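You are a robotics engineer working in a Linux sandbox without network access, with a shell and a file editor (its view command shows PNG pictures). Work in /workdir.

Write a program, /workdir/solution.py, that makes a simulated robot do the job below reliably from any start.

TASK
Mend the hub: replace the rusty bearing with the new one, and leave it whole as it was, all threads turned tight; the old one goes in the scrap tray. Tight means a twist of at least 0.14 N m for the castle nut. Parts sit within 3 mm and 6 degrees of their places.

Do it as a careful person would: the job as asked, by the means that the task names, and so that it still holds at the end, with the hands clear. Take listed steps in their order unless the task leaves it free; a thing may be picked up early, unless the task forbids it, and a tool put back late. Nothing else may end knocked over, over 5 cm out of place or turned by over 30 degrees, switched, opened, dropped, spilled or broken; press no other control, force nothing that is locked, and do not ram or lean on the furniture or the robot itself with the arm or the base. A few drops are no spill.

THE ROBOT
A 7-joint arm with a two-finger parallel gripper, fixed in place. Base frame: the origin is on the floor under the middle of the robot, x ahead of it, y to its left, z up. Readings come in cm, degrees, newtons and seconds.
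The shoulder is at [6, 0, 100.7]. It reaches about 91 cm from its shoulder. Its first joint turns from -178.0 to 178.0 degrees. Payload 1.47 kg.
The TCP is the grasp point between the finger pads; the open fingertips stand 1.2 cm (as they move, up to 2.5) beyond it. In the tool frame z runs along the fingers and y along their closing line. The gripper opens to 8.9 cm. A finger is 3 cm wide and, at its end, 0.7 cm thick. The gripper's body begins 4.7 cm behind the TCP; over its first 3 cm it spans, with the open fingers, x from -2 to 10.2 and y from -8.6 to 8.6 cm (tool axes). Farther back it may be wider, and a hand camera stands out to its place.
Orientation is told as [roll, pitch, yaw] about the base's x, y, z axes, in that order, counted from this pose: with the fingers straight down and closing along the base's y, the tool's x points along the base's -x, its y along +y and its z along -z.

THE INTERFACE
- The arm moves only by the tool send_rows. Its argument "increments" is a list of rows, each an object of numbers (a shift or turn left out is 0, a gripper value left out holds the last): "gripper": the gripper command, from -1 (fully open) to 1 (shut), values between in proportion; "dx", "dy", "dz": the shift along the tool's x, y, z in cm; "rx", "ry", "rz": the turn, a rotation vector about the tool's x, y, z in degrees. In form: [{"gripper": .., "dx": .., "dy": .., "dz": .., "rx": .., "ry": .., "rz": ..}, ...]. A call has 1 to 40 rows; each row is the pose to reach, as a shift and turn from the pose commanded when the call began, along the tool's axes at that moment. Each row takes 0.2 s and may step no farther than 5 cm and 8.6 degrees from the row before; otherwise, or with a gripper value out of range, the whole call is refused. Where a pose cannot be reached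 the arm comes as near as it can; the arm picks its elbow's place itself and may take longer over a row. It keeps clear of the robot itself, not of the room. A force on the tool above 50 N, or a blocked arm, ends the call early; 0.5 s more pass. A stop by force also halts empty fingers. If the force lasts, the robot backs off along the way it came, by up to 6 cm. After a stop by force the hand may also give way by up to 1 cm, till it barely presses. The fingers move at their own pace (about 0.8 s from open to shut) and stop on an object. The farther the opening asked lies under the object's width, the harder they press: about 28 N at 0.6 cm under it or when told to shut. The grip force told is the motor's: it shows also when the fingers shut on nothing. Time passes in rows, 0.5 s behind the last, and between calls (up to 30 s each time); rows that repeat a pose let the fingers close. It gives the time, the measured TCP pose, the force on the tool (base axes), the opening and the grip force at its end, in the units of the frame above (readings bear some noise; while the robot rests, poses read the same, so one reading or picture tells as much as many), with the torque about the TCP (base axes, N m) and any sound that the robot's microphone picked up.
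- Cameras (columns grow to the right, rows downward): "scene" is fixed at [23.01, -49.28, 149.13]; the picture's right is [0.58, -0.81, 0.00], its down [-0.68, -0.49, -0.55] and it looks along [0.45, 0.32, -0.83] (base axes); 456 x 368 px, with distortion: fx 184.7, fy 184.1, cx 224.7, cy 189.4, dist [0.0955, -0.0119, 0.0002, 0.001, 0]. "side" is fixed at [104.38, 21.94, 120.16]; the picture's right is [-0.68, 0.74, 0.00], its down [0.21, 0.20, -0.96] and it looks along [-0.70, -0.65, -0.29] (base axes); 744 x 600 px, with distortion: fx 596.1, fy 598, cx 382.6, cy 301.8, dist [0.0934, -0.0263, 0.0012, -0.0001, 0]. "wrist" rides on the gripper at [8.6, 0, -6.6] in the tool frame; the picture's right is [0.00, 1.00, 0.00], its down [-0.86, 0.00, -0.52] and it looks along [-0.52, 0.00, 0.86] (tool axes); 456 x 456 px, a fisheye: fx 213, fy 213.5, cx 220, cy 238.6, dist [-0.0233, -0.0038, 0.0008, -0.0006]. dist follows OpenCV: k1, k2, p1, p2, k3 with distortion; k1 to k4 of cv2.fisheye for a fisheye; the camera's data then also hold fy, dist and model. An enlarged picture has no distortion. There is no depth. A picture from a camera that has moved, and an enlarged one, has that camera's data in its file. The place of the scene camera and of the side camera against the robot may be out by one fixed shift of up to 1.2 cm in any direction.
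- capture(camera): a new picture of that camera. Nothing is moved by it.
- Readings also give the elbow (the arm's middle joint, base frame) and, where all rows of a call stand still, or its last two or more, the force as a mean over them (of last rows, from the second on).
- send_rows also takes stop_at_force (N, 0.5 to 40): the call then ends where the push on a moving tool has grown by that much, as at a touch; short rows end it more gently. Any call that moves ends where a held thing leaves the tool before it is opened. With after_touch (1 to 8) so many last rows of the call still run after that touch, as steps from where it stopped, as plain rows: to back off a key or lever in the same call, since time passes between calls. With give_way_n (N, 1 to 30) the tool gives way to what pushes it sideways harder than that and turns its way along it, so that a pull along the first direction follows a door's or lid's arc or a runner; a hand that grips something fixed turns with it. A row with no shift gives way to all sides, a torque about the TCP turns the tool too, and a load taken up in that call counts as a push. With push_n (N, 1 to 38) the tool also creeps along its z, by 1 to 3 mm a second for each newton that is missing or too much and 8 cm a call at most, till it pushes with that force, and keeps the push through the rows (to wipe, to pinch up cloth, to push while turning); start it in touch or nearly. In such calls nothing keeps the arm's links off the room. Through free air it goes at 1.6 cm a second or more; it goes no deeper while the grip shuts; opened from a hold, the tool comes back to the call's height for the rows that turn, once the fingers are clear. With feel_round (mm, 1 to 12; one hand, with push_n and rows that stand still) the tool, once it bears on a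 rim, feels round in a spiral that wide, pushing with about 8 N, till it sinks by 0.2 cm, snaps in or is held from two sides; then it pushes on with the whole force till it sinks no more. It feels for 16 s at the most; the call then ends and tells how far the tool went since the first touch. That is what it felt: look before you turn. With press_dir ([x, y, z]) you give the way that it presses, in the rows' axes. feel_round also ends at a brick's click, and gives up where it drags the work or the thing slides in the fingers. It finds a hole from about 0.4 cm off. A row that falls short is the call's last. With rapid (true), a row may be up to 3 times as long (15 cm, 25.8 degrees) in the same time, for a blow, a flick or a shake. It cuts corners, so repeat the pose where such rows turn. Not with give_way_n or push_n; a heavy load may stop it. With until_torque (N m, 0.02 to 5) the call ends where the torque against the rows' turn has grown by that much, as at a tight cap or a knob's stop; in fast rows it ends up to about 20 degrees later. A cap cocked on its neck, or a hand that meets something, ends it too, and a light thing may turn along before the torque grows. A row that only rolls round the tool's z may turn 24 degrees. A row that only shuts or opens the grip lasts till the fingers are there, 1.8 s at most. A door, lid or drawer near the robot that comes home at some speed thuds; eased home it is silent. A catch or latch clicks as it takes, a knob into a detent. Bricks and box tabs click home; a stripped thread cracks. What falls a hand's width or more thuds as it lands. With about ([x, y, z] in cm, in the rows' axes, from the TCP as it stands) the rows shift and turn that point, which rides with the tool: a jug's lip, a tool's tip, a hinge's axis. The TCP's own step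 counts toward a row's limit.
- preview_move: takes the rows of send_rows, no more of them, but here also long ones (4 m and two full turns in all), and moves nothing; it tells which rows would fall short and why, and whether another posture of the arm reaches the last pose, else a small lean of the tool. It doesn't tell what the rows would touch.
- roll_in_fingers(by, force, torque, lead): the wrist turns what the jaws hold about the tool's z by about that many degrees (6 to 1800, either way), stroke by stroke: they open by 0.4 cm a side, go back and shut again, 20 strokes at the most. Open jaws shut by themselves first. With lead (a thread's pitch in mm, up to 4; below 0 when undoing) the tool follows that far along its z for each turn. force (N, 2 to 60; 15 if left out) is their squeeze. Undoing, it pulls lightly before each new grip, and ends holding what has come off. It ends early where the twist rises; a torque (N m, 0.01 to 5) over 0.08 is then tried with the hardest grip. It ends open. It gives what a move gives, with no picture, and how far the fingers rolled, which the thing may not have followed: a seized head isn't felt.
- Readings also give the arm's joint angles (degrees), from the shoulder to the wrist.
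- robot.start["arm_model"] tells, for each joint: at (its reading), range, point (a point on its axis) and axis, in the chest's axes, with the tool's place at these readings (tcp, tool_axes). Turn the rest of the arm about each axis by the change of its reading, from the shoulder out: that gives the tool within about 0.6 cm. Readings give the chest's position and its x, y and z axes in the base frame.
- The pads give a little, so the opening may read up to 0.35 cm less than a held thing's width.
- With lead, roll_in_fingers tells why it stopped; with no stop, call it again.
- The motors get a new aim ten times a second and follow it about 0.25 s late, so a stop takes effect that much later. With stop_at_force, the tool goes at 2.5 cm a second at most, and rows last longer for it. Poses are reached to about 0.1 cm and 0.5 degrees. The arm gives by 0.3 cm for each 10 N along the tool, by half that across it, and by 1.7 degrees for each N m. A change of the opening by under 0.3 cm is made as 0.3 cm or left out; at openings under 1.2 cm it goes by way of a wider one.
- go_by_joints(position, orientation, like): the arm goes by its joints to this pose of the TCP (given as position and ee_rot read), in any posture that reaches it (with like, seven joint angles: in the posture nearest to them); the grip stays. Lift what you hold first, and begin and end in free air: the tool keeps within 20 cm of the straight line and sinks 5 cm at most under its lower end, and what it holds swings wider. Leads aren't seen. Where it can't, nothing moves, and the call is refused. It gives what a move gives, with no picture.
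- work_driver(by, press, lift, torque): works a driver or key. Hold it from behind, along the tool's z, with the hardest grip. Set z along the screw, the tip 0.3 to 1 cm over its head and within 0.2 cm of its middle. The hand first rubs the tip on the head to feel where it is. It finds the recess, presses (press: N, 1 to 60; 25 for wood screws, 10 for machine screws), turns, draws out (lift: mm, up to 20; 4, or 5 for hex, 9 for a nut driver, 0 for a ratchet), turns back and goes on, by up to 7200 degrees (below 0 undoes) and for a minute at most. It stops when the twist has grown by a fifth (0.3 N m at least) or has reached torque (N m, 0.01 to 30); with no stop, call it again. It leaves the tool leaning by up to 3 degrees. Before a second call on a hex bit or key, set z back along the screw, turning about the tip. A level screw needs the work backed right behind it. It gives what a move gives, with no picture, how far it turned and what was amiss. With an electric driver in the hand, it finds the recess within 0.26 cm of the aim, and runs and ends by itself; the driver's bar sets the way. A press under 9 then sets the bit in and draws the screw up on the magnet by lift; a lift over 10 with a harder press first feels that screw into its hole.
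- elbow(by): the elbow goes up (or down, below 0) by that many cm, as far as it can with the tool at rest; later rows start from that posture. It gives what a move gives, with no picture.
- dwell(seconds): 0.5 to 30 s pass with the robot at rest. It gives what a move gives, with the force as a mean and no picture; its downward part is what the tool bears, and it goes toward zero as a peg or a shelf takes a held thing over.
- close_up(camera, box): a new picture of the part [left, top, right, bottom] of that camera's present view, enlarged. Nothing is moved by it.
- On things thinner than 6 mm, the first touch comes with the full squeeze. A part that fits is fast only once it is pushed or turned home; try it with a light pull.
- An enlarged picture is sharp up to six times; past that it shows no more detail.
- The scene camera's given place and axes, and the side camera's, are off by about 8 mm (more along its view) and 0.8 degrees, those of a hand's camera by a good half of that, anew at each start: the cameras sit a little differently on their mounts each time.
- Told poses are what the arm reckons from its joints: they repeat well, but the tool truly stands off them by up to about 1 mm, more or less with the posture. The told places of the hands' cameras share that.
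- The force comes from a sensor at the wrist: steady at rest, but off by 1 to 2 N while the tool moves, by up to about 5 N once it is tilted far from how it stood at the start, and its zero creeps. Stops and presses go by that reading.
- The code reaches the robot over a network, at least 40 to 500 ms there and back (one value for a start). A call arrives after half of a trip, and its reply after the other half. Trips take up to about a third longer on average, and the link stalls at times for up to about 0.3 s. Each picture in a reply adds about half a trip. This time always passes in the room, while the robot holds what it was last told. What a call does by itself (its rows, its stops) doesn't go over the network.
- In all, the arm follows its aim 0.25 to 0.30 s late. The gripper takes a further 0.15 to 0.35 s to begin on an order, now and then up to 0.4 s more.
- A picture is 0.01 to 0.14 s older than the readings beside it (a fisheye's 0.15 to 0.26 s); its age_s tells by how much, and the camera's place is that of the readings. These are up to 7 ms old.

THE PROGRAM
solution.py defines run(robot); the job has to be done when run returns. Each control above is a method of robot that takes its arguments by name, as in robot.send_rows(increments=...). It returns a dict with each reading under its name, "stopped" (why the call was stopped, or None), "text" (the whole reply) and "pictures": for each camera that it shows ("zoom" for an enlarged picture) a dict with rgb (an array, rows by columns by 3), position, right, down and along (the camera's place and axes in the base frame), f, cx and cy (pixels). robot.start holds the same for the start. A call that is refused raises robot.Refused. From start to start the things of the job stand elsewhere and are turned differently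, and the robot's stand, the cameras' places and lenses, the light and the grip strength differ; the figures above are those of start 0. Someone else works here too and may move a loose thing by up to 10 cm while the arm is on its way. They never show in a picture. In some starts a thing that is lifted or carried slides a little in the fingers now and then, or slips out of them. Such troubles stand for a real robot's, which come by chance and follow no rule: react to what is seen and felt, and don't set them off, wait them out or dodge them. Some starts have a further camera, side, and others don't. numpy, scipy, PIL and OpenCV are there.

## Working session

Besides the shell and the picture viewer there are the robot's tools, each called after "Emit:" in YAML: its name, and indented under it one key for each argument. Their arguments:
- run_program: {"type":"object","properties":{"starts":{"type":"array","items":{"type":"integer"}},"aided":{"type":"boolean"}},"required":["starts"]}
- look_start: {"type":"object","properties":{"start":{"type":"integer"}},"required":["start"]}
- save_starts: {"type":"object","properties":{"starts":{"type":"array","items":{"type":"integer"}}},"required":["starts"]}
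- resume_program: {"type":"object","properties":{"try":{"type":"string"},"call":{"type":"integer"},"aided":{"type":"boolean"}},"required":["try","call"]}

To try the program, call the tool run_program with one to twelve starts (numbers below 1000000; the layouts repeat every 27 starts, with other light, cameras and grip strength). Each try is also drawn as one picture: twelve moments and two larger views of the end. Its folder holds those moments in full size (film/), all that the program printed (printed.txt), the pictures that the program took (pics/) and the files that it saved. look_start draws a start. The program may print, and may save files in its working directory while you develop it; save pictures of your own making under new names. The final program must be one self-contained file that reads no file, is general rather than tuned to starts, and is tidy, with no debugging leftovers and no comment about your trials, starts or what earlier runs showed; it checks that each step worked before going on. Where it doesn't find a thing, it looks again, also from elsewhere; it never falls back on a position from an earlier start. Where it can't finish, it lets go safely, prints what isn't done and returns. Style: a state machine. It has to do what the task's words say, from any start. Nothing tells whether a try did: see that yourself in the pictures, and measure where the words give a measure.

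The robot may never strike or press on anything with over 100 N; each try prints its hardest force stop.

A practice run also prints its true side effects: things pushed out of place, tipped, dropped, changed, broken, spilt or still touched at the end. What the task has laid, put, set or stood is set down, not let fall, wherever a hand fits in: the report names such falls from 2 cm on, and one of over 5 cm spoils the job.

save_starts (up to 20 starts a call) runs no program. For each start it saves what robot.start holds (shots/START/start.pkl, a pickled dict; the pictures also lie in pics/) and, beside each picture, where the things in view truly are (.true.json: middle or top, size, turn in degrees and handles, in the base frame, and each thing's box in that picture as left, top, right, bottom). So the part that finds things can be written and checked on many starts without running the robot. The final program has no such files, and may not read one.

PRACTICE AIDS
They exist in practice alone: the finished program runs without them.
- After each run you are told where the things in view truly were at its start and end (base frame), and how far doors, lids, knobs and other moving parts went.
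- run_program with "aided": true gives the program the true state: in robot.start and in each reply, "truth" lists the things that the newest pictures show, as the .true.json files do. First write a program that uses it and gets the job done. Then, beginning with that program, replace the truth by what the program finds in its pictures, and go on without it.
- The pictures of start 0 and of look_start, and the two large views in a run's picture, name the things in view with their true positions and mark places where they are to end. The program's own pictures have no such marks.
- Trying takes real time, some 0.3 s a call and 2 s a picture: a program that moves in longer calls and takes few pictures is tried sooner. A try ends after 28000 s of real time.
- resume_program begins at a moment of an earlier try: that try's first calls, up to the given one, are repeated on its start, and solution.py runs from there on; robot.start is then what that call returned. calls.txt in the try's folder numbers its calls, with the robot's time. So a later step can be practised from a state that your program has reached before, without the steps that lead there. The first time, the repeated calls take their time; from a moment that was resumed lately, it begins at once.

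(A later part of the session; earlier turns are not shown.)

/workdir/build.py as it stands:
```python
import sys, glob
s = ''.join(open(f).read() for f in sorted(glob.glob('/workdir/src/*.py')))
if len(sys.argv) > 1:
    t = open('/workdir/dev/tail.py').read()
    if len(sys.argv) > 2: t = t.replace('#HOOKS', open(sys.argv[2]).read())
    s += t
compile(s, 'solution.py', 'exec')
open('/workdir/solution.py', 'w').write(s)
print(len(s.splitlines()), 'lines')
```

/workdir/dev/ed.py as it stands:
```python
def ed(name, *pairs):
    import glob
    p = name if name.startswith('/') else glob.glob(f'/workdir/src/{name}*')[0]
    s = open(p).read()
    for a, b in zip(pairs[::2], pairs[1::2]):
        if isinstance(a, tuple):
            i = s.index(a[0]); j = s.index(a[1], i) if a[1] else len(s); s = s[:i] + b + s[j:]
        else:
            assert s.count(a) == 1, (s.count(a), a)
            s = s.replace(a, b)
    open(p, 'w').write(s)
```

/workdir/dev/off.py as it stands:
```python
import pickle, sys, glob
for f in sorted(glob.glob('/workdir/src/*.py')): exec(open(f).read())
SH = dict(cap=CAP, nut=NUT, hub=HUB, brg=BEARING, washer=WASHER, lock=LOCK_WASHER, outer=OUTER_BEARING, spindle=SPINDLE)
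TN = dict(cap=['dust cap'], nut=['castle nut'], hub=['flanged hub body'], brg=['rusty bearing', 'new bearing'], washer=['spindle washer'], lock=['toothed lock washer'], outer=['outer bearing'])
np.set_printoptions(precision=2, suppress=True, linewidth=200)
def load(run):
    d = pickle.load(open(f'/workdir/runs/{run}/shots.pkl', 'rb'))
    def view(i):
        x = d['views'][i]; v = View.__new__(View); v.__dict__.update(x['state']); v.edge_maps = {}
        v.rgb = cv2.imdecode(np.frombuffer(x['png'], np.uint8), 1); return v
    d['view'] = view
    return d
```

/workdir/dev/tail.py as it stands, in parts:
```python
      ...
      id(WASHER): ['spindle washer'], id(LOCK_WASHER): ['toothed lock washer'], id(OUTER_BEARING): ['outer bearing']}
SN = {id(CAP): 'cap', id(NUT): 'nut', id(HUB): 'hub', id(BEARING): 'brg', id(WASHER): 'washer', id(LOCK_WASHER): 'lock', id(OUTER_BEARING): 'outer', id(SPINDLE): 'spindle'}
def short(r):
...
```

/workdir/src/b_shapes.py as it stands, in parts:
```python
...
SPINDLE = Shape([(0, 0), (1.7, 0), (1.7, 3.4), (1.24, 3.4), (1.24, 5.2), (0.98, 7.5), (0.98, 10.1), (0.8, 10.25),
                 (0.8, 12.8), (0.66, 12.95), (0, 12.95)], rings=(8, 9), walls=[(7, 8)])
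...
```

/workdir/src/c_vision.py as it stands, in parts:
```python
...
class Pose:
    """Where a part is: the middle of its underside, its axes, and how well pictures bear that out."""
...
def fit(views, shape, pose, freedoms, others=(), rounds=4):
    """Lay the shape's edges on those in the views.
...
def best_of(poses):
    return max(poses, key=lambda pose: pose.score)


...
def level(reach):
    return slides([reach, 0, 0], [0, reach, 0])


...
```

```bash
cd /workdir/dev; cat > /tmp/e.py <<'E'
from ed import ed
ed('f_', "pose = fit([view], SPINDLE, Pose(bench.foot), level(0.2))", "pose = best_of(fit([view], SPINDLE, Pose(bench.foot), level(reach)) for reach in (0.2, 0.6))")
E
PYTHONPATH=. python /tmp/e.py; cd ..; python build.py dev; rm -rf runs/0[0-2]*_start*/pics; du -sh runs; df -h . | tail -1
```

```text
2029 lines
7.6G	runs
/dev/vda        252G  9.1G   73G  12% /
```

Emit:
run_program:
  starts: [149,3,16,114,20,25,41,13]
  aided: true

```text
start 149: the program ran to its end; ended at 43 s after 36 calls; force stops 0; side effects: none; picture: runs/073_start149/film.png
truly, at the start (base frame, cm): new bearing middle [56.6, -21.2, 74.8], turned 90.0 degrees; flanged hub body middle [69.3, -26.9, 80.6], turned -135.0 degrees; dust cap middle [69.3, -26.9, 85.5], turned -135.0 degrees; scrap top [47.7, -42.9, 74.4], turned -140.0 degrees; finned cylinder middle [43.8, -15.6, 77.3], turned -45.0 degrees
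truly, at the end (base frame, cm): new bearing middle [56.6, -21.2, 74.8], turned 90.0 degrees; flanged hub body middle [69.3, -26.9, 80.6], turned -135.0 degrees; dust cap middle [69.3, -26.9, 85.5], turned -135.0 degrees; scrap top [47.7, -42.9, 74.4], turned -140.0 degrees; copper head gasket middle [70.7, 5.7, 74.1], turned -125.0 degrees; finned cylinder middle [43.8, -15.6, 77.3], turned -45.0 degrees
File "solution.py", line 442, in seen_tcp
    pose = fit([view], OPEN_FINGERS, frame, slides(*1.8 * frame.axes.T) + spins(*0.7 * frame.axes.T), rounds=5)
  File "solution.py", line 1977, in fit
    if who != '<genexpr>': note_fit(who, *p.dev, p)
                           ~~~~~~~~^^^^^^^^^^^^^^^^
  File "solution.py", line 1980, in note_fit
    log('    fit', who, SN[id(shape)], 's %.3f' % p.score, p.origin, 'moved', p.origin - pose.origin, 'tilt %.0f yaw %.0f' % (p.tilt, p.yaw), err(shape, p), '#%d' % getattr(views[0], 'n', -1))
                        ~~^^^^^^^^^^^
KeyError: 139959148584912

start 3: the program ran to its end; ended at 33 s after 36 calls; force stops 0; side effects: none; picture: runs/073_start3/film.png
truly, at the start (base frame, cm): new bearing middle [45.3, -53.9, 74.8], turned 53.0 degrees; flanged hub body middle [58.7, -44.5, 80.6], turned -135.0 degrees; dust cap middle [58.7, -44.5, 85.5], turned -135.0 degrees; scrap top [33.1, -60.2, 74.4], turned -139.0 degrees; finned cylinder middle [33.2, -33.3, 77.3], turned -45.0 degrees
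truly, at the end (base frame, cm): new bearing middle [45.3, -53.9, 74.8], turned 53.0 degrees; flanged hub body middle [58.7, -44.5, 80.6], turned -135.0 degrees; dust cap middle [58.7, -44.5, 85.5], turned -135.0 degrees; scrap top [33.1, -60.2, 74.4], turned -139.0 degrees; copper head gasket middle [60.1, -12.0, 74.1], turned -125.0 degrees; finned cylinder middle [33.2, -33.3, 77.3], turned -45.0 degrees; leaflet middle [75.9, -56.0, 87.3], turned -135.0 degrees
File "solution.py", line 442, in seen_tcp
    pose = fit([view], OPEN_FINGERS, frame, slides(*1.8 * frame.axes.T) + spins(*0.7 * frame.axes.T), rounds=5)
  File "solution.py", line 1977, in fit
    if who != '<genexpr>': note_fit(who, *p.dev, p)
                           ~~~~~~~~^^^^^^^^^^^^^^^^
  File "solution.py", line 1980, in note_fit
    log('    fit', who, SN[id(shape)], 's %.3f' % p.score, p.origin, 'moved', p.origin - pose.origin, 'tilt %.0f yaw %.0f' % (p.tilt, p.yaw), err(shape, p), '#%d' % getattr(views[0], 'n', -1))
                        ~~^^^^^^^^^^^
KeyError: 140227328171984

start 16: the program ran to its end; ended at 39 s after 36 calls; force stops 0; side effects: none; picture: runs/073_start16/film.png
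truly, at the start (base frame, cm): new bearing middle [50.1, -47.4, 74.8], turned 62.0 degrees; flanged hub body middle [62.2, -41.0, 80.6], turned -135.0 degrees; dust cap middle [62.2, -41.0, 85.5], turned -135.0 degrees; scrap top [31.0, -52.5, 74.4], turned 135.0 degrees
truly, at the end (base frame, cm): new bearing middle [50.1, -47.4, 74.8], turned 62.0 degrees; flanged hub body middle [62.2, -41.0, 80.6], turned -135.0 degrees; dust cap middle [62.2, -41.0, 85.5], turned -135.0 degrees; scrap top [31.0, -52.5, 74.4], turned 135.0 degrees; copper head gasket middle [63.7, -8.4, 74.1], turned -125.0 degrees; finned cylinder middle [36.8, -29.7, 77.3], turned -45.0 degrees; leaflet middle [88.5, -51.3, 87.3], turned -143.0 degrees
File "solution.py", line 442, in seen_tcp
    pose = fit([view], OPEN_FINGERS, frame, slides(*1.8 * frame.axes.T) + spins(*0.7 * frame.axes.T), rounds=5)
  File "solution.py", line 1977, in fit
    if who != '<genexpr>': note_fit(who, *p.dev, p)
                           ~~~~~~~~^^^^^^^^^^^^^^^^
  File "solution.py", line 1980, in note_fit
    log('    fit', who, SN[id(shape)], 's %.3f' % p.score, p.origin, 'moved', p.origin - pose.origin, 'tilt %.0f yaw %.0f' % (p.tilt, p.yaw), err(shape, p), '#%d' % getattr(views[0], 'n', -1))
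                        ~~^^^^^^^^^^^
KeyError: 140157872594896

start 114: the program ran to its end; ended at 35 s after 36 calls; force stops 0; side effects: none; picture: runs/073_start114/film.png
truly, at the start (base frame, cm): new bearing middle [65.6, 17.2, 74.8], turned -65.0 degrees; flanged hub body middle [63.0, 30.0, 80.6], turned -90.0 degrees; dust cap middle [63.0, 30.0, 85.5], turned -90.0 degrees; scrap top [58.9, 5.8, 74.4], turned 85.0 degrees; finned cylinder middle [37.0, 20.0, 77.3], turned 0.0 degrees
truly, at the end (base frame, cm): new bearing middle [65.6, 17.2, 74.8], turned -65.0 degrees; flanged hub body middle [63.0, 30.0, 80.6], turned -90.0 degrees; dust cap middle [63.0, 30.0, 85.5], turned -90.0 degrees; scrap top [58.9, 5.8, 74.4], turned 85.0 degrees; copper head gasket middle [41.0, 54.0, 74.1], turned -80.0 degrees; finned cylinder middle [37.0, 20.0, 77.3], turned 0.0 degrees; leaflet middle [86.6, 36.6, 87.3], turned -81.0 degrees
File "solution.py", line 442, in seen_tcp
    pose = fit([view], OPEN_FINGERS, frame, slides(*1.8 * frame.axes.T) + spins(*0.7 * frame.axes.T), rounds=5)
  File "solution.py", line 1977, in fit
    if who != '<genexpr>': note_fit(who, *p.dev, p)
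                           ~~~~~~~~^^^^^^^^^^^^^^^^
  File "solution.py", line 1980, in note_fit
    log('    fit', who, SN[id(shape)], 's %.3f' % p.score, p.origin, 'moved', p.origin - pose.origin, 'tilt %.0f yaw %.0f' % (p.tilt, p.yaw), err(shape, p), '#%d' % getattr(views[0], 'n', -1))
                        ~~^^^^^^^^^^^
KeyError: 140149960040400

start 20: the program ran to its end; ended at 46 s after 37 calls; force stops 0; side effects: none; picture: runs/073_start20/film.png
truly, at the start (base frame, cm): new bearing middle [47.6, -2.3, 74.8], turned 4.0 degrees; flanged hub body middle [63.0, 20.0, 80.6], turned -90.0 degrees; dust cap middle [63.0, 20.0, 85.5], turned -90.0 degrees; scrap top [60.9, 2.3, 74.4], turned 101.0 degrees; finned cylinder middle [37.0, 10.0, 77.3], turned 0.0 degrees; scrap tray middle [60.9, 2.3, 75.5], turned 101.0 degrees
truly, at the end (base frame, cm): new bearing middle [47.6, -2.3, 74.8], turned 4.0 degrees; flanged hub body middle [63.0, 20.0, 80.6], turned -90.0 degrees; dust cap middle [63.0, 20.0, 85.5], turned -90.0 degrees; scrap top [60.9, 2.3, 74.4], turned 101.0 degrees; copper head gasket middle [41.0, 44.0, 74.1], turned -80.0 degrees; finned cylinder middle [37.0, 10.0, 77.3], turned 0.0 degrees; scrap tray middle [60.9, 2.3, 75.5], turned 101.0 degrees
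File "solution.py", line 442, in seen_tcp
    pose = fit([view], OPEN_FINGERS, frame, slides(*1.8 * frame.axes.T) + spins(*0.7 * frame.axes.T), rounds=5)
  File "solution.py", line 1977, in fit
    if who != '<genexpr>': note_fit(who, *p.dev, p)
                           ~~~~~~~~^^^^^^^^^^^^^^^^
  File "solution.py", line 1980, in note_fit
    log('    fit', who, SN[id(shape)], 's %.3f' % p.score, p.origin, 'moved', p.origin - pose.origin, 'tilt %.0f yaw %.0f' % (p.tilt, p.yaw), err(shape, p), '#%d' % getattr(views[0], 'n', -1))
                        ~~^^^^^^^^^^^
KeyError: 140433832452048

start 25: the program ran to its end; ended at 37 s after 36 calls; force stops 0; side effects: none; picture: runs/073_start25/film.png
truly, at the start (base frame, cm): new bearing middle [53.8, -17.4, 74.8], turned -36.0 degrees; flanged hub body middle [65.8, -30.4, 80.6], turned -135.0 degrees; dust cap middle [65.8, -30.4, 85.5], turned -135.0 degrees; scrap top [50.1, -45.8, 74.4], turned -165.0 degrees
truly, at the end (base frame, cm): new bearing middle [53.8, -17.4, 74.8], turned -36.0 degrees; flanged hub body middle [65.8, -30.4, 80.6], turned -135.0 degrees; dust cap middle [65.8, -30.4, 85.5], turned -135.0 degrees; scrap top [50.1, -45.8, 74.4], turned -165.0 degrees; copper head gasket middle [67.2, 2.2, 74.1], turned -125.0 degrees; finned cylinder middle [40.3, -19.1, 77.3], turned -45.0 degrees; leaflet middle [88.5, -48.0, 87.3], turned -128.0 degrees
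File "solution.py", line 442, in seen_tcp
    pose = fit([view], OPEN_FINGERS, frame, slides(*1.8 * frame.axes.T) + spins(*0.7 * frame.axes.T), rounds=5)
  File "solution.py", line 1977, in fit
    if who != '<genexpr>': note_fit(who, *p.dev, p)
                           ~~~~~~~~^^^^^^^^^^^^^^^^
  File "solution.py", line 1980, in note_fit
    log('    fit', who, SN[id(shape)], 's %.3f' % p.score, p.origin, 'moved', p.origin - pose.origin, 'tilt %.0f yaw %.0f' % (p.tilt, p.yaw), err(shape, p), '#%d' % getattr(views[0], 'n', -1))
                        ~~^^^^^^^^^^^
KeyError: 140680369463248

start 41: the program ran to its end; ended at 35 s after 36 calls; force stops 0; side effects: none; picture: runs/073_start41/film.png
truly, at the start (base frame, cm): new bearing middle [56.6, -21.2, 74.8], turned 90.0 degrees; flanged hub body middle [69.3, -26.9, 80.6], turned -135.0 degrees; dust cap middle [69.3, -26.9, 85.5], turned -135.0 degrees; scrap top [47.7, -42.9, 74.4], turned -140.0 degrees; scrap tray middle [47.7, -42.9, 75.5], turned -140.0 degrees
truly, at the end (base frame, cm): new bearing middle [56.6, -21.2, 74.8], turned 90.0 degrees; flanged hub body middle [69.3, -26.9, 80.6], turned -135.0 degrees; dust cap middle [69.3, -26.9, 85.5], turned -135.0 degrees; scrap top [47.7, -42.9, 74.4], turned -140.0 degrees; copper head gasket middle [70.7, 5.7, 74.1], turned -125.0 degrees; finned cylinder middle [43.8, -15.6, 77.3], turned -45.0 degrees
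File "solution.py", line 442, in seen_tcp
    pose = fit([view], OPEN_FINGERS, frame, slides(*1.8 * frame.axes.T) + spins(*0.7 * frame.axes.T), rounds=5)
  File "solution.py", line 1977, in fit
    if who != '<genexpr>': note_fit(who, *p.dev, p)
                           ~~~~~~~~^^^^^^^^^^^^^^^^
  File "solution.py", line 1980, in note_fit
    log('    fit', who, SN[id(shape)], 's %.3f' % p.score, p.origin, 'moved', p.origin - pose.origin, 'tilt %.0f yaw %.0f' % (p.tilt, p.yaw), err(shape, p), '#%d' % getattr(views[0], 'n', -1))
                        ~~^^^^^^^^^^^
KeyError: 140083289694160

start 13: the program ran to its end; ended at 46 s after 36 calls; force stops 0; side effects: none; picture: runs/073_start13/film.png
truly, at the start (base frame, cm): new bearing middle [39.8, -40.1, 74.8], turned 76.0 degrees; flanged hub body middle [58.7, -37.5, 80.6], turned -135.0 degrees; dust cap middle [58.7, -37.5, 85.5], turned -135.0 degrees; scrap top [48.5, -49.2, 74.4], turned 116.0 degrees; finned cylinder middle [33.2, -26.2, 77.3], turned -45.0 degrees
truly, at the end (base frame, cm): new bearing middle [39.8, -40.1, 74.8], turned 76.0 degrees; flanged hub body middle [58.7, -37.5, 80.6], turned -135.0 degrees; dust cap middle [58.7, -37.5, 85.5], turned -135.0 degrees; scrap top [48.5, -49.2, 74.4], turned 116.0 degrees; copper head gasket middle [60.1, -4.9, 74.1], turned -125.0 degrees; finned cylinder middle [33.2, -26.2, 77.3], turned -45.0 degrees; scrap tray middle [48.5, -49.2, 75.5], turned 116.0 degrees; leaflet middle [79.9, -51.2, 87.3], turned -145.0 degrees
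File "solution.py", line 442, in seen_tcp
    pose = fit([view], OPEN_FINGERS, frame, slides(*1.8 * frame.axes.T) + spins(*0.7 * frame.axes.T), rounds=5)
  File "solution.py", line 1977, in fit
    if who != '<genexpr>': note_fit(who, *p.dev, p)
                           ~~~~~~~~^^^^^^^^^^^^^^^^
  File "solution.py", line 1980, in note_fit
    log('    fit', who, SN[id(shape)], 's %.3f' % p.score, p.origin, 'moved', p.origin - pose.origin, 'tilt %.0f yaw %.0f' % (p.tilt, p.yaw), err(shape, p), '#%d' % getattr(views[0], 'n', -1))
                        ~~^^^^^^^^^^^
KeyError: 140339911909328
```

```bash
cd /workdir; sed -i "s/id(SPINDLE): 'spindle'}/id(SPINDLE): 'spindle', id(OPEN_FINGERS): 'fingers'}/" dev/tail.py; sed -i "s/spindle=SPINDLE)/spindle=SPINDLE, fingers=OPEN_FINGERS)/" dev/off.py; grep -n "fingers" dev/tail.py | cut -c1-80; python build.py dev
```

```text
15:SN = {id(CAP): 'cap', id(NUT): 'nut', id(HUB): 'hub', id(BEARING): 'brg', id(
2029 lines
```

Emit:
run_program:
  starts: [149,3,16,114,20,25,41,13]
  aided: true

```text
start 149: the program ran to its end; ended at 43 s after 36 calls; force stops 0; side effects: none; picture: runs/074_start149/film.png
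truly, at the start (base frame, cm): new bearing middle [56.6, -21.2, 74.8], turned 90.0 degrees; flanged hub body middle [69.3, -26.9, 80.6], turned -135.0 degrees; dust cap middle [69.3, -26.9, 85.5], turned -135.0 degrees; scrap top [47.7, -42.9, 74.4], turned -140.0 degrees; finned cylinder middle [43.8, -15.6, 77.3], turned -45.0 degrees
truly, at the end (base frame, cm): new bearing middle [56.6, -21.2, 74.8], turned 90.0 degrees; flanged hub body middle [69.3, -26.9, 80.6], turned -135.0 degrees; dust cap middle [69.3, -26.9, 85.5], turned -135.0 degrees; scrap top [47.7, -42.9, 74.4], turned -140.0 degrees; copper head gasket middle [70.7, 5.7, 74.1], turned -125.0 degrees; finned cylinder middle [43.8, -15.6, 77.3], turned -45.0 degrees
           ~~~~~~~~^^^^^^^^^^^^^^^^
  File "solution.py", line 1980, in note_fit
    log('    fit', who, SN[id(shape)], 's %.3f' % p.score, p.origin, 'moved', p.origin - pose.origin, 'tilt %.0f yaw %.0f' % (p.tilt, p.yaw), err(shape, p), '#%d' % getattr(views[0], 'n', -1))
                                                                                                                                              ~~~^^^^^^^^^^
  File "solution.py", line 1964, in err
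    c = pose.point(shape.height / 2 * UP)
                   ^^^^^^^^^^^^
AttributeError: 'Wire' object has no attribute 'height'

start 3: the program ran to its end; ended at 33 s after 36 calls; force stops 0; side effects: none; picture: runs/074_start3/film.png
truly, at the start (base frame, cm): new bearing middle [45.3, -53.9, 74.8], turned 53.0 degrees; flanged hub body middle [58.7, -44.5, 80.6], turned -135.0 degrees; dust cap middle [58.7, -44.5, 85.5], turned -135.0 degrees; scrap top [33.1, -60.2, 74.4], turned -139.0 degrees; finned cylinder middle [33.2, -33.3, 77.3], turned -45.0 degrees
truly, at the end (base frame, cm): new bearing middle [45.3, -53.9, 74.8], turned 53.0 degrees; flanged hub body middle [58.7, -44.5, 80.6], turned -135.0 degrees; dust cap middle [58.7, -44.5, 85.5], turned -135.0 degrees; scrap top [33.1, -60.2, 74.4], turned -139.0 degrees; copper head gasket middle [60.1, -12.0, 74.1], turned -125.0 degrees; finned cylinder middle [33.2, -33.3, 77.3], turned -45.0 degrees; leaflet middle [75.9, -56.0, 87.3], turned -135.0 degrees
           ~~~~~~~~^^^^^^^^^^^^^^^^
  File "solution.py", line 1980, in note_fit
    log('    fit', who, SN[id(shape)], 's %.3f' % p.score, p.origin, 'moved', p.origin - pose.origin, 'tilt %.0f yaw %.0f' % (p.tilt, p.yaw), err(shape, p), '#%d' % getattr(views[0], 'n', -1))
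                                                                                                                                              ~~~^^^^^^^^^^
  File "solution.py", line 1964, in err
    c = pose.point(shape.height / 2 * UP)
                   ^^^^^^^^^^^^
AttributeError: 'Wire' object has no attribute 'height'

start 16: the program ran to its end; ended at 39 s after 36 calls; force stops 0; side effects: none; picture: runs/074_start16/film.png
truly, at the start (base frame, cm): new bearing middle [50.1, -47.4, 74.8], turned 62.0 degrees; flanged hub body middle [62.2, -41.0, 80.6], turned -135.0 degrees; dust cap middle [62.2, -41.0, 85.5], turned -135.0 degrees; scrap top [31.0, -52.5, 74.4], turned 135.0 degrees
truly, at the end (base frame, cm): new bearing middle [50.1, -47.4, 74.8], turned 62.0 degrees; flanged hub body middle [62.2, -41.0, 80.6], turned -135.0 degrees; dust cap middle [62.2, -41.0, 85.5], turned -135.0 degrees; scrap top [31.0, -52.5, 74.4], turned 135.0 degrees; copper head gasket middle [63.7, -8.4, 74.1], turned -125.0 degrees; finned cylinder middle [36.8, -29.7, 77.3], turned -45.0 degrees; leaflet middle [88.5, -51.3, 87.3], turned -143.0 degrees
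           ~~~~~~~~^^^^^^^^^^^^^^^^
  File "solution.py", line 1980, in note_fit
    log('    fit', who, SN[id(shape)], 's %.3f' % p.score, p.origin, 'moved', p.origin - pose.origin, 'tilt %.0f yaw %.0f' % (p.tilt, p.yaw), err(shape, p), '#%d' % getattr(views[0], 'n', -1))
                                                                                                                                              ~~~^^^^^^^^^^
  File "solution.py", line 1964, in err
    c = pose.point(shape.height / 2 * UP)
                   ^^^^^^^^^^^^
AttributeError: 'Wire' object has no attribute 'height'

start 114: the program ran to its end; ended at 35 s after 36 calls; force stops 0; side effects: none; picture: runs/074_start114/film.png
truly, at the start (base frame, cm): new bearing middle [65.6, 17.2, 74.8], turned -65.0 degrees; flanged hub body middle [63.0, 30.0, 80.6], turned -90.0 degrees; dust cap middle [63.0, 30.0, 85.5], turned -90.0 degrees; scrap top [58.9, 5.8, 74.4], turned 85.0 degrees; finned cylinder middle [37.0, 20.0, 77.3], turned 0.0 degrees
truly, at the end (base frame, cm): new bearing middle [65.6, 17.2, 74.8], turned -65.0 degrees; flanged hub body middle [63.0, 30.0, 80.6], turned -90.0 degrees; dust cap middle [63.0, 30.0, 85.5], turned -90.0 degrees; scrap top [58.9, 5.8, 74.4], turned 85.0 degrees; copper head gasket middle [41.0, 54.0, 74.1], turned -80.0 degrees; finned cylinder middle [37.0, 20.0, 77.3], turned 0.0 degrees; leaflet middle [86.6, 36.6, 87.3], turned -81.0 degrees
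           ~~~~~~~~^^^^^^^^^^^^^^^^
  File "solution.py", line 1980, in note_fit
    log('    fit', who, SN[id(shape)], 's %.3f' % p.score, p.origin, 'moved', p.origin - pose.origin, 'tilt %.0f yaw %.0f' % (p.tilt, p.yaw), err(shape, p), '#%d' % getattr(views[0], 'n', -1))
                                                                                                                                              ~~~^^^^^^^^^^
  File "solution.py", line 1964, in err
    c = pose.point(shape.height / 2 * UP)
                   ^^^^^^^^^^^^
AttributeError: 'Wire' object has no attribute 'height'

start 20: the program ran to its end; ended at 46 s after 37 calls; force stops 0; side effects: none; picture: runs/074_start20/film.png
truly, at the start (base frame, cm): new bearing middle [47.6, -2.3, 74.8], turned 4.0 degrees; flanged hub body middle [63.0, 20.0, 80.6], turned -90.0 degrees; dust cap middle [63.0, 20.0, 85.5], turned -90.0 degrees; scrap top [60.9, 2.3, 74.4], turned 101.0 degrees; finned cylinder middle [37.0, 10.0, 77.3], turned 0.0 degrees; scrap tray middle [60.9, 2.3, 75.5], turned 101.0 degrees
truly, at the end (base frame, cm): new bearing middle [47.6, -2.3, 74.8], turned 4.0 degrees; flanged hub body middle [63.0, 20.0, 80.6], turned -90.0 degrees; dust cap middle [63.0, 20.0, 85.5], turned -90.0 degrees; scrap top [60.9, 2.3, 74.4], turned 101.0 degrees; copper head gasket middle [41.0, 44.0, 74.1], turned -80.0 degrees; finned cylinder middle [37.0, 10.0, 77.3], turned 0.0 degrees; scrap tray middle [60.9, 2.3, 75.5], turned 101.0 degrees
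           ~~~~~~~~^^^^^^^^^^^^^^^^
  File "solution.py", line 1980, in note_fit
    log('    fit', who, SN[id(shape)], 's %.3f' % p.score, p.origin, 'moved', p.origin - pose.origin, 'tilt %.0f yaw %.0f' % (p.tilt, p.yaw), err(shape, p), '#%d' % getattr(views[0], 'n', -1))
                                                                                                                                              ~~~^^^^^^^^^^
  File "solution.py", line 1964, in err
    c = pose.point(shape.height / 2 * UP)
                   ^^^^^^^^^^^^
AttributeError: 'Wire' object has no attribute 'height'

start 25: the program ran to its end; ended at 37 s after 36 calls; force stops 0; side effects: none; picture: runs/074_start25/film.png
truly, at the start (base frame, cm): new bearing middle [53.8, -17.4, 74.8], turned -36.0 degrees; flanged hub body middle [65.8, -30.4, 80.6], turned -135.0 degrees; dust cap middle [65.8, -30.4, 85.5], turned -135.0 degrees; scrap top [50.1, -45.8, 74.4], turned -165.0 degrees
truly, at the end (base frame, cm): new bearing middle [53.8, -17.4, 74.8], turned -36.0 degrees; flanged hub body middle [65.8, -30.4, 80.6], turned -135.0 degrees; dust cap middle [65.8, -30.4, 85.5], turned -135.0 degrees; scrap top [50.1, -45.8, 74.4], turned -165.0 degrees; copper head gasket middle [67.2, 2.2, 74.1], turned -125.0 degrees; finned cylinder middle [40.3, -19.1, 77.3], turned -45.0 degrees; leaflet middle [88.5, -48.0, 87.3], turned -128.0 degrees
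           ~~~~~~~~^^^^^^^^^^^^^^^^
  File "solution.py", line 1980, in note_fit
    log('    fit', who, SN[id(shape)], 's %.3f' % p.score, p.origin, 'moved', p.origin - pose.origin, 'tilt %.0f yaw %.0f' % (p.tilt, p.yaw), err(shape, p), '#%d' % getattr(views[0], 'n', -1))
                                                                                                                                              ~~~^^^^^^^^^^
  File "solution.py", line 1964, in err
    c = pose.point(shape.height / 2 * UP)
                   ^^^^^^^^^^^^
AttributeError: 'Wire' object has no attribute 'height'

start 41: the program ran to its end; ended at 35 s after 36 calls; force stops 0; side effects: none; picture: runs/074_start41/film.png
truly, at the start (base frame, cm): new bearing middle [56.6, -21.2, 74.8], turned 90.0 degrees; flanged hub body middle [69.3, -26.9, 80.6], turned -135.0 degrees; dust cap middle [69.3, -26.9, 85.5], turned -135.0 degrees; scrap top [47.7, -42.9, 74.4], turned -140.0 degrees; scrap tray middle [47.7, -42.9, 75.5], turned -140.0 degrees
truly, at the end (base frame, cm): new bearing middle [56.6, -21.2, 74.8], turned 90.0 degrees; flanged hub body middle [69.3, -26.9, 80.6], turned -135.0 degrees; dust cap middle [69.3, -26.9, 85.5], turned -135.0 degrees; scrap top [47.7, -42.9, 74.4], turned -140.0 degrees; copper head gasket middle [70.7, 5.7, 74.1], turned -125.0 degrees; finned cylinder middle [43.8, -15.6, 77.3], turned -45.0 degrees
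           ~~~~~~~~^^^^^^^^^^^^^^^^
  File "solution.py", line 1980, in note_fit
    log('    fit', who, SN[id(shape)], 's %.3f' % p.score, p.origin, 'moved', p.origin - pose.origin, 'tilt %.0f yaw %.0f' % (p.tilt, p.yaw), err(shape, p), '#%d' % getattr(views[0], 'n', -1))
                                                                                                                                              ~~~^^^^^^^^^^
  File "solution.py", line 1964, in err
    c = pose.point(shape.height / 2 * UP)
                   ^^^^^^^^^^^^
AttributeError: 'Wire' object has no attribute 'height'

start 13: the program ran to its end; ended at 46 s after 36 calls; force stops 0; side effects: none; picture: runs/074_start13/film.png
truly, at the start (base frame, cm): new bearing middle [39.8, -40.1, 74.8], turned 76.0 degrees; flanged hub body middle [58.7, -37.5, 80.6], turned -135.0 degrees; dust cap middle [58.7, -37.5, 85.5], turned -135.0 degrees; scrap top [48.5, -49.2, 74.4], turned 116.0 degrees; finned cylinder middle [33.2, -26.2, 77.3], turned -45.0 degrees
truly, at the end (base frame, cm): new bearing middle [39.8, -40.1, 74.8], turned 76.0 degrees; flanged hub body middle [58.7, -37.5, 80.6], turned -135.0 degrees; dust cap middle [58.7, -37.5, 85.5], turned -135.0 degrees; scrap top [48.5, -49.2, 74.4], turned 116.0 degrees; copper head gasket middle [60.1, -4.9, 74.1], turned -125.0 degrees; finned cylinder middle [33.2, -26.2, 77.3], turned -45.0 degrees; scrap tray middle [48.5, -49.2, 75.5], turned 116.0 degrees; leaflet middle [79.9, -51.2, 87.3], turned -145.0 degrees
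           ~~~~~~~~^^^^^^^^^^^^^^^^
  File "solution.py", line 1980, in note_fit
    log('    fit', who, SN[id(shape)], 's %.3f' % p.score, p.origin, 'moved', p.origin - pose.origin, 'tilt %.0f yaw %.0f' % (p.tilt, p.yaw), err(shape, p), '#%d' % getattr(views[0], 'n', -1))
                                                                                                                                              ~~~^^^^^^^^^^
  File "solution.py", line 1964, in err
    c = pose.point(shape.height / 2 * UP)
                   ^^^^^^^^^^^^
AttributeError: 'Wire' object has no attribute 'height'
```

```bash
cd /workdir; ls; cat dev/tail.py; cat build.py; wc -l src/*
```

```text
build.py
dev
pics
runs
shots
solution.py
src
start0


# ================= development only
import re, time, pickle, builtins, traceback
DEV = dict(drop=None, save=True)
#OPTIONS
LOG = open('log.txt', 'w')
def log(*a): builtins.print(*a, file=LOG, flush=True)
def print(*a):
    log('PRINT', *a); builtins.print(*a)
np.set_printoptions(precision=2, suppress=True, linewidth=200)
TRUTH, SHOTS, J = {}, [], [None]
TN = {id(CAP): ['dust cap'], id(NUT): ['castle nut'], id(HUB): ['flanged hub body'], id(BEARING): ['rusty bearing', 'new bearing'],
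      id(WASHER): ['spindle washer'], id(LOCK_WASHER): ['toothed lock washer'], id(OUTER_BEARING): ['outer bearing']}
SN = {id(CAP): 'cap', id(NUT): 'nut', id(HUB): 'hub', id(BEARING): 'brg', id(WASHER): 'washer', id(LOCK_WASHER): 'lock', id(OUTER_BEARING): 'outer', id(SPINDLE): 'spindle', id(OPEN_FINGERS): 'fingers'}
def short(r):
    t = r['text'].replace('\n', ' | ')
    t = re.sub(r'\| (chest position|chest axes|elbow|joints allow|picture)[^|]*', '', t)
    t = re.sub(r"the force on the tool changed by as much as was asked[^|]*", 'TOUCH', t)
    for a, b in (('position:', 'p'), ('ee_rot:', 'r'), ('wrist_force:', 'F'), ('wrist_torque:', 'T'), ('grip_width:', 'w'), ('finger_force:', 'ff'), ('mean force:', 'mF'), ('joint angles:', 'j'), (', ', ','), (' | ', ' ')): t = t.replace(a, b)
    return t
class Spy:
    def __init__(s, robot): s.r = robot; s.start = robot.start; s.Refused = robot.Refused; s.take(robot.start)
    def take(s, r):
        for t in r.get('truth') or []: TRUTH[t['name']] = t
    def __getattr__(s, name):
        def call(**kw):
            try: r = getattr(s.r, name)(**kw)
            except s.Refused as e:
                log('  REFUSED', name, e); raise
            s.take(r)
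            if name == 'preview_move':
                if 'fall short' in r['text']: log('  preview:', r['text'][:160].replace('\n', ' '))
            elif name not in ('capture', 'close_up', 'dwell'):
                log('  ' + name[:4], len(kw.get('increments', [])), kw.get('stop_at_force', ''), short(r), ('miss %s' % (np.array(r['position']) - J[0].arm.position - J[0].arm.axes @ [kw['increments'][-1].get(k, 0) for k in ('dx', 'dy', 'dz')]) if name == 'send_rows' and not r['stopped'] else ''))
            return r
        return call
def err(shape, pose):
    c = pose.point(shape.height / 2 * UP)
    ts = [TRUTH[n] for n in TN.get(id(shape), []) if n in TRUTH]
    if not ts: return ''
    t = min(ts, key=lambda t: np.linalg.norm(c - t['centre']))
    return 'err %s true tilt %s yaw %s' % (c - t['centre'], t['tilt'], t['yaw'])
_fit = fit
_best = best_of
def best_of(poses):
    p = _best(poses); note_fit('best', *p.dev, p); return p
def fit(views, shape, pose, freedoms, others=(), rounds=4):
    p = _fit(views, shape, pose, freedoms, others, rounds)
    who = traceback.extract_stack(limit=2)[0].name
    p.dev = (views, shape, pose, others)
    if who != '<genexpr>': note_fit(who, *p.dev, p)
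    return p
def note_fit(who, views, shape, pose, others, p):
    log('    fit', who, SN[id(shape)], 's %.3f' % p.score, p.origin, 'moved', p.origin - pose.origin, 'tilt %.0f yaw %.0f' % (p.tilt, p.yaw), err(shape, p), '#%d' % getattr(views[0], 'n', -1))
    for v in views: v.fits = getattr(v, 'fits', []) + [(shape, p, others)]
def wrap_view(name):
    f = getattr(Arm, name)
    def g(self, *a):
        [o.edge_maps.clear() for o in SHOTS[-8:]]; v = f(self, *a); v.n = len(SHOTS); v.tag = STATE[0]; v.truth = dict(TRUTH); SHOTS.append(v); return v
    setattr(Arm, name, g)
STATE = ['start']
wrap_view('close_view'); wrap_view('wide_view')
def trace(cls, name):
    f = getattr(cls, name)
    def g(self, *a, **k):
        if cls is Job and name in Job.STEPS: STATE[0] = name
        show = lambda x: x.name if isinstance(x, Part) else ('Pose%s' % x.origin if isinstance(x, Pose) else ('[%d]' % len(x) if isinstance(x, list) else ('' if callable(x) else str(x)[:60])))
        log('STATE' if cls is Job else ' >', name, *map(show, a), 't', J[0].arm.reply['t'] if J[0] else '')
        r = f(self, *a, **k)
        if name in ('choose_way', 'choose_place', 'descend', 'see_tray', 'likely_places', 'examine'): log(' <', name, r if name != 'likely_places' else np.array(r[:6]).round(1).tolist())
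        if name == 'see_tray' and r: log('   tray', self.bench.tray.origin, self.bench.tray.yaw, TRUTH.get('scrap'))
        if name in ('calibrate', 'see_axis'): log('   foot', self.bench.foot, 'heading', self.heading, 'mount', self.arm.mount_error)
        return r
    setattr(cls, name, g)
for n in list(Job.STEPS) + ['recover']: trace(Job, n)
for n in 'calibrate survey see_tray see_axis search examine likely_places go_home look_from_above'.split(): trace(Site, n)
for n in 'choose_way straddle pick lift descend release choose_place mount let_go'.split(): trace(Hands, n)
#HOOKS
def dump(job):
    ims = []
    for v in SHOTS:
        im = v.rgb.copy(); fits = getattr(v, 'fits', [])
        s = 300 / im.shape[0]; im = cv2.resize(im, None, fx=s, fy=s, interpolation=cv2.INTER_AREA)
        for sh in {id(f[0]) for f in fits}:
            shape, p, o = max((f for f in fits if id(f[0]) == sh), key=lambda f: f[1].score)
            for u, w in (v.project(visible_edges(v, shape, p, o)[0]) + 0.5) * s - 0.5: cv2.circle(im, (int(u * 16), int(w * 16)), 10, (255, 0, 255), -1, cv2.LINE_AA, 4)
        cv2.putText(im, '%d %s %s' % (v.n, v.tag, '%.2f' % max(f[1].score for f in fits) if fits else ''), (3, 13), 0, 0.42, (0, 255, 255), 1)
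        ims.append(cv2.imencode('.jpg', im[:, :, ::-1])[1].tobytes())
    data = dict(ims=ims)
    if job.site.bench: data.update(heights=job.site.bench.heights(job.site.placed()), foot=job.site.bench.foot, heading=job.site.heading, bench_rgb=job.site.bench_rgb)
    if DEV['save']:
        data['views'] = [dict(png=cv2.imencode('.jpg', v.rgb, [cv2.IMWRITE_JPEG_QUALITY, 97, cv2.IMWRITE_JPEG_SAMPLING_FACTOR, cv2.IMWRITE_JPEG_SAMPLING_FACTOR_444])[1].tobytes(), tag=v.tag, truth=v.truth,
                              fits=[(SN[id(sh)], p.origin, p.axes, p.score) for sh, p, o in getattr(v, 'fits', [])],
                              state={k: x for k, x in v.__dict__.items() if k not in ('rgb', 'lab', 'edge_maps', 'fits', 'truth')}) for v in SHOTS]
    pickle.dump(data, open('shots.pkl', 'wb'))
def run(robot):
    t0 = time.process_time()
    job = J[0] = Job(Spy(robot))
    try: job.run()
    except Exception:
        log(traceback.format_exc()); builtins.print(traceback.format_exc()[-600:])
    import resource; log('END rss', resource.getrusage(0).ru_maxrss // 1024, 't', job.arm.reply['t'], 'cpu', round(time.process_time() - t0), 'views', len(SHOTS))
    dump(job)
import sys, glob
s = ''.join(open(f).read() for f in sorted(glob.glob('/workdir/src/*.py')))
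if len(sys.argv) > 1:
    t = open('/workdir/dev/tail.py').read()
    if len(sys.argv) > 2: t = t.replace('#HOOKS', open(sys.argv[2]).read())
    s += t
compile(s, 'solution.py', 'exec')
open('/workdir/solution.py', 'w').write(s)
print(len(s.splitlines()), 'lines')
   73 src/a_geometry.py
  179 src/b_shapes.py
  264 src/c_vision.py
  205 src/d_bench.py
  185 src/e_arm.py
  344 src/f_site.py
  469 src/g_hands.py
  206 src/h_job.py
 1925 total
```

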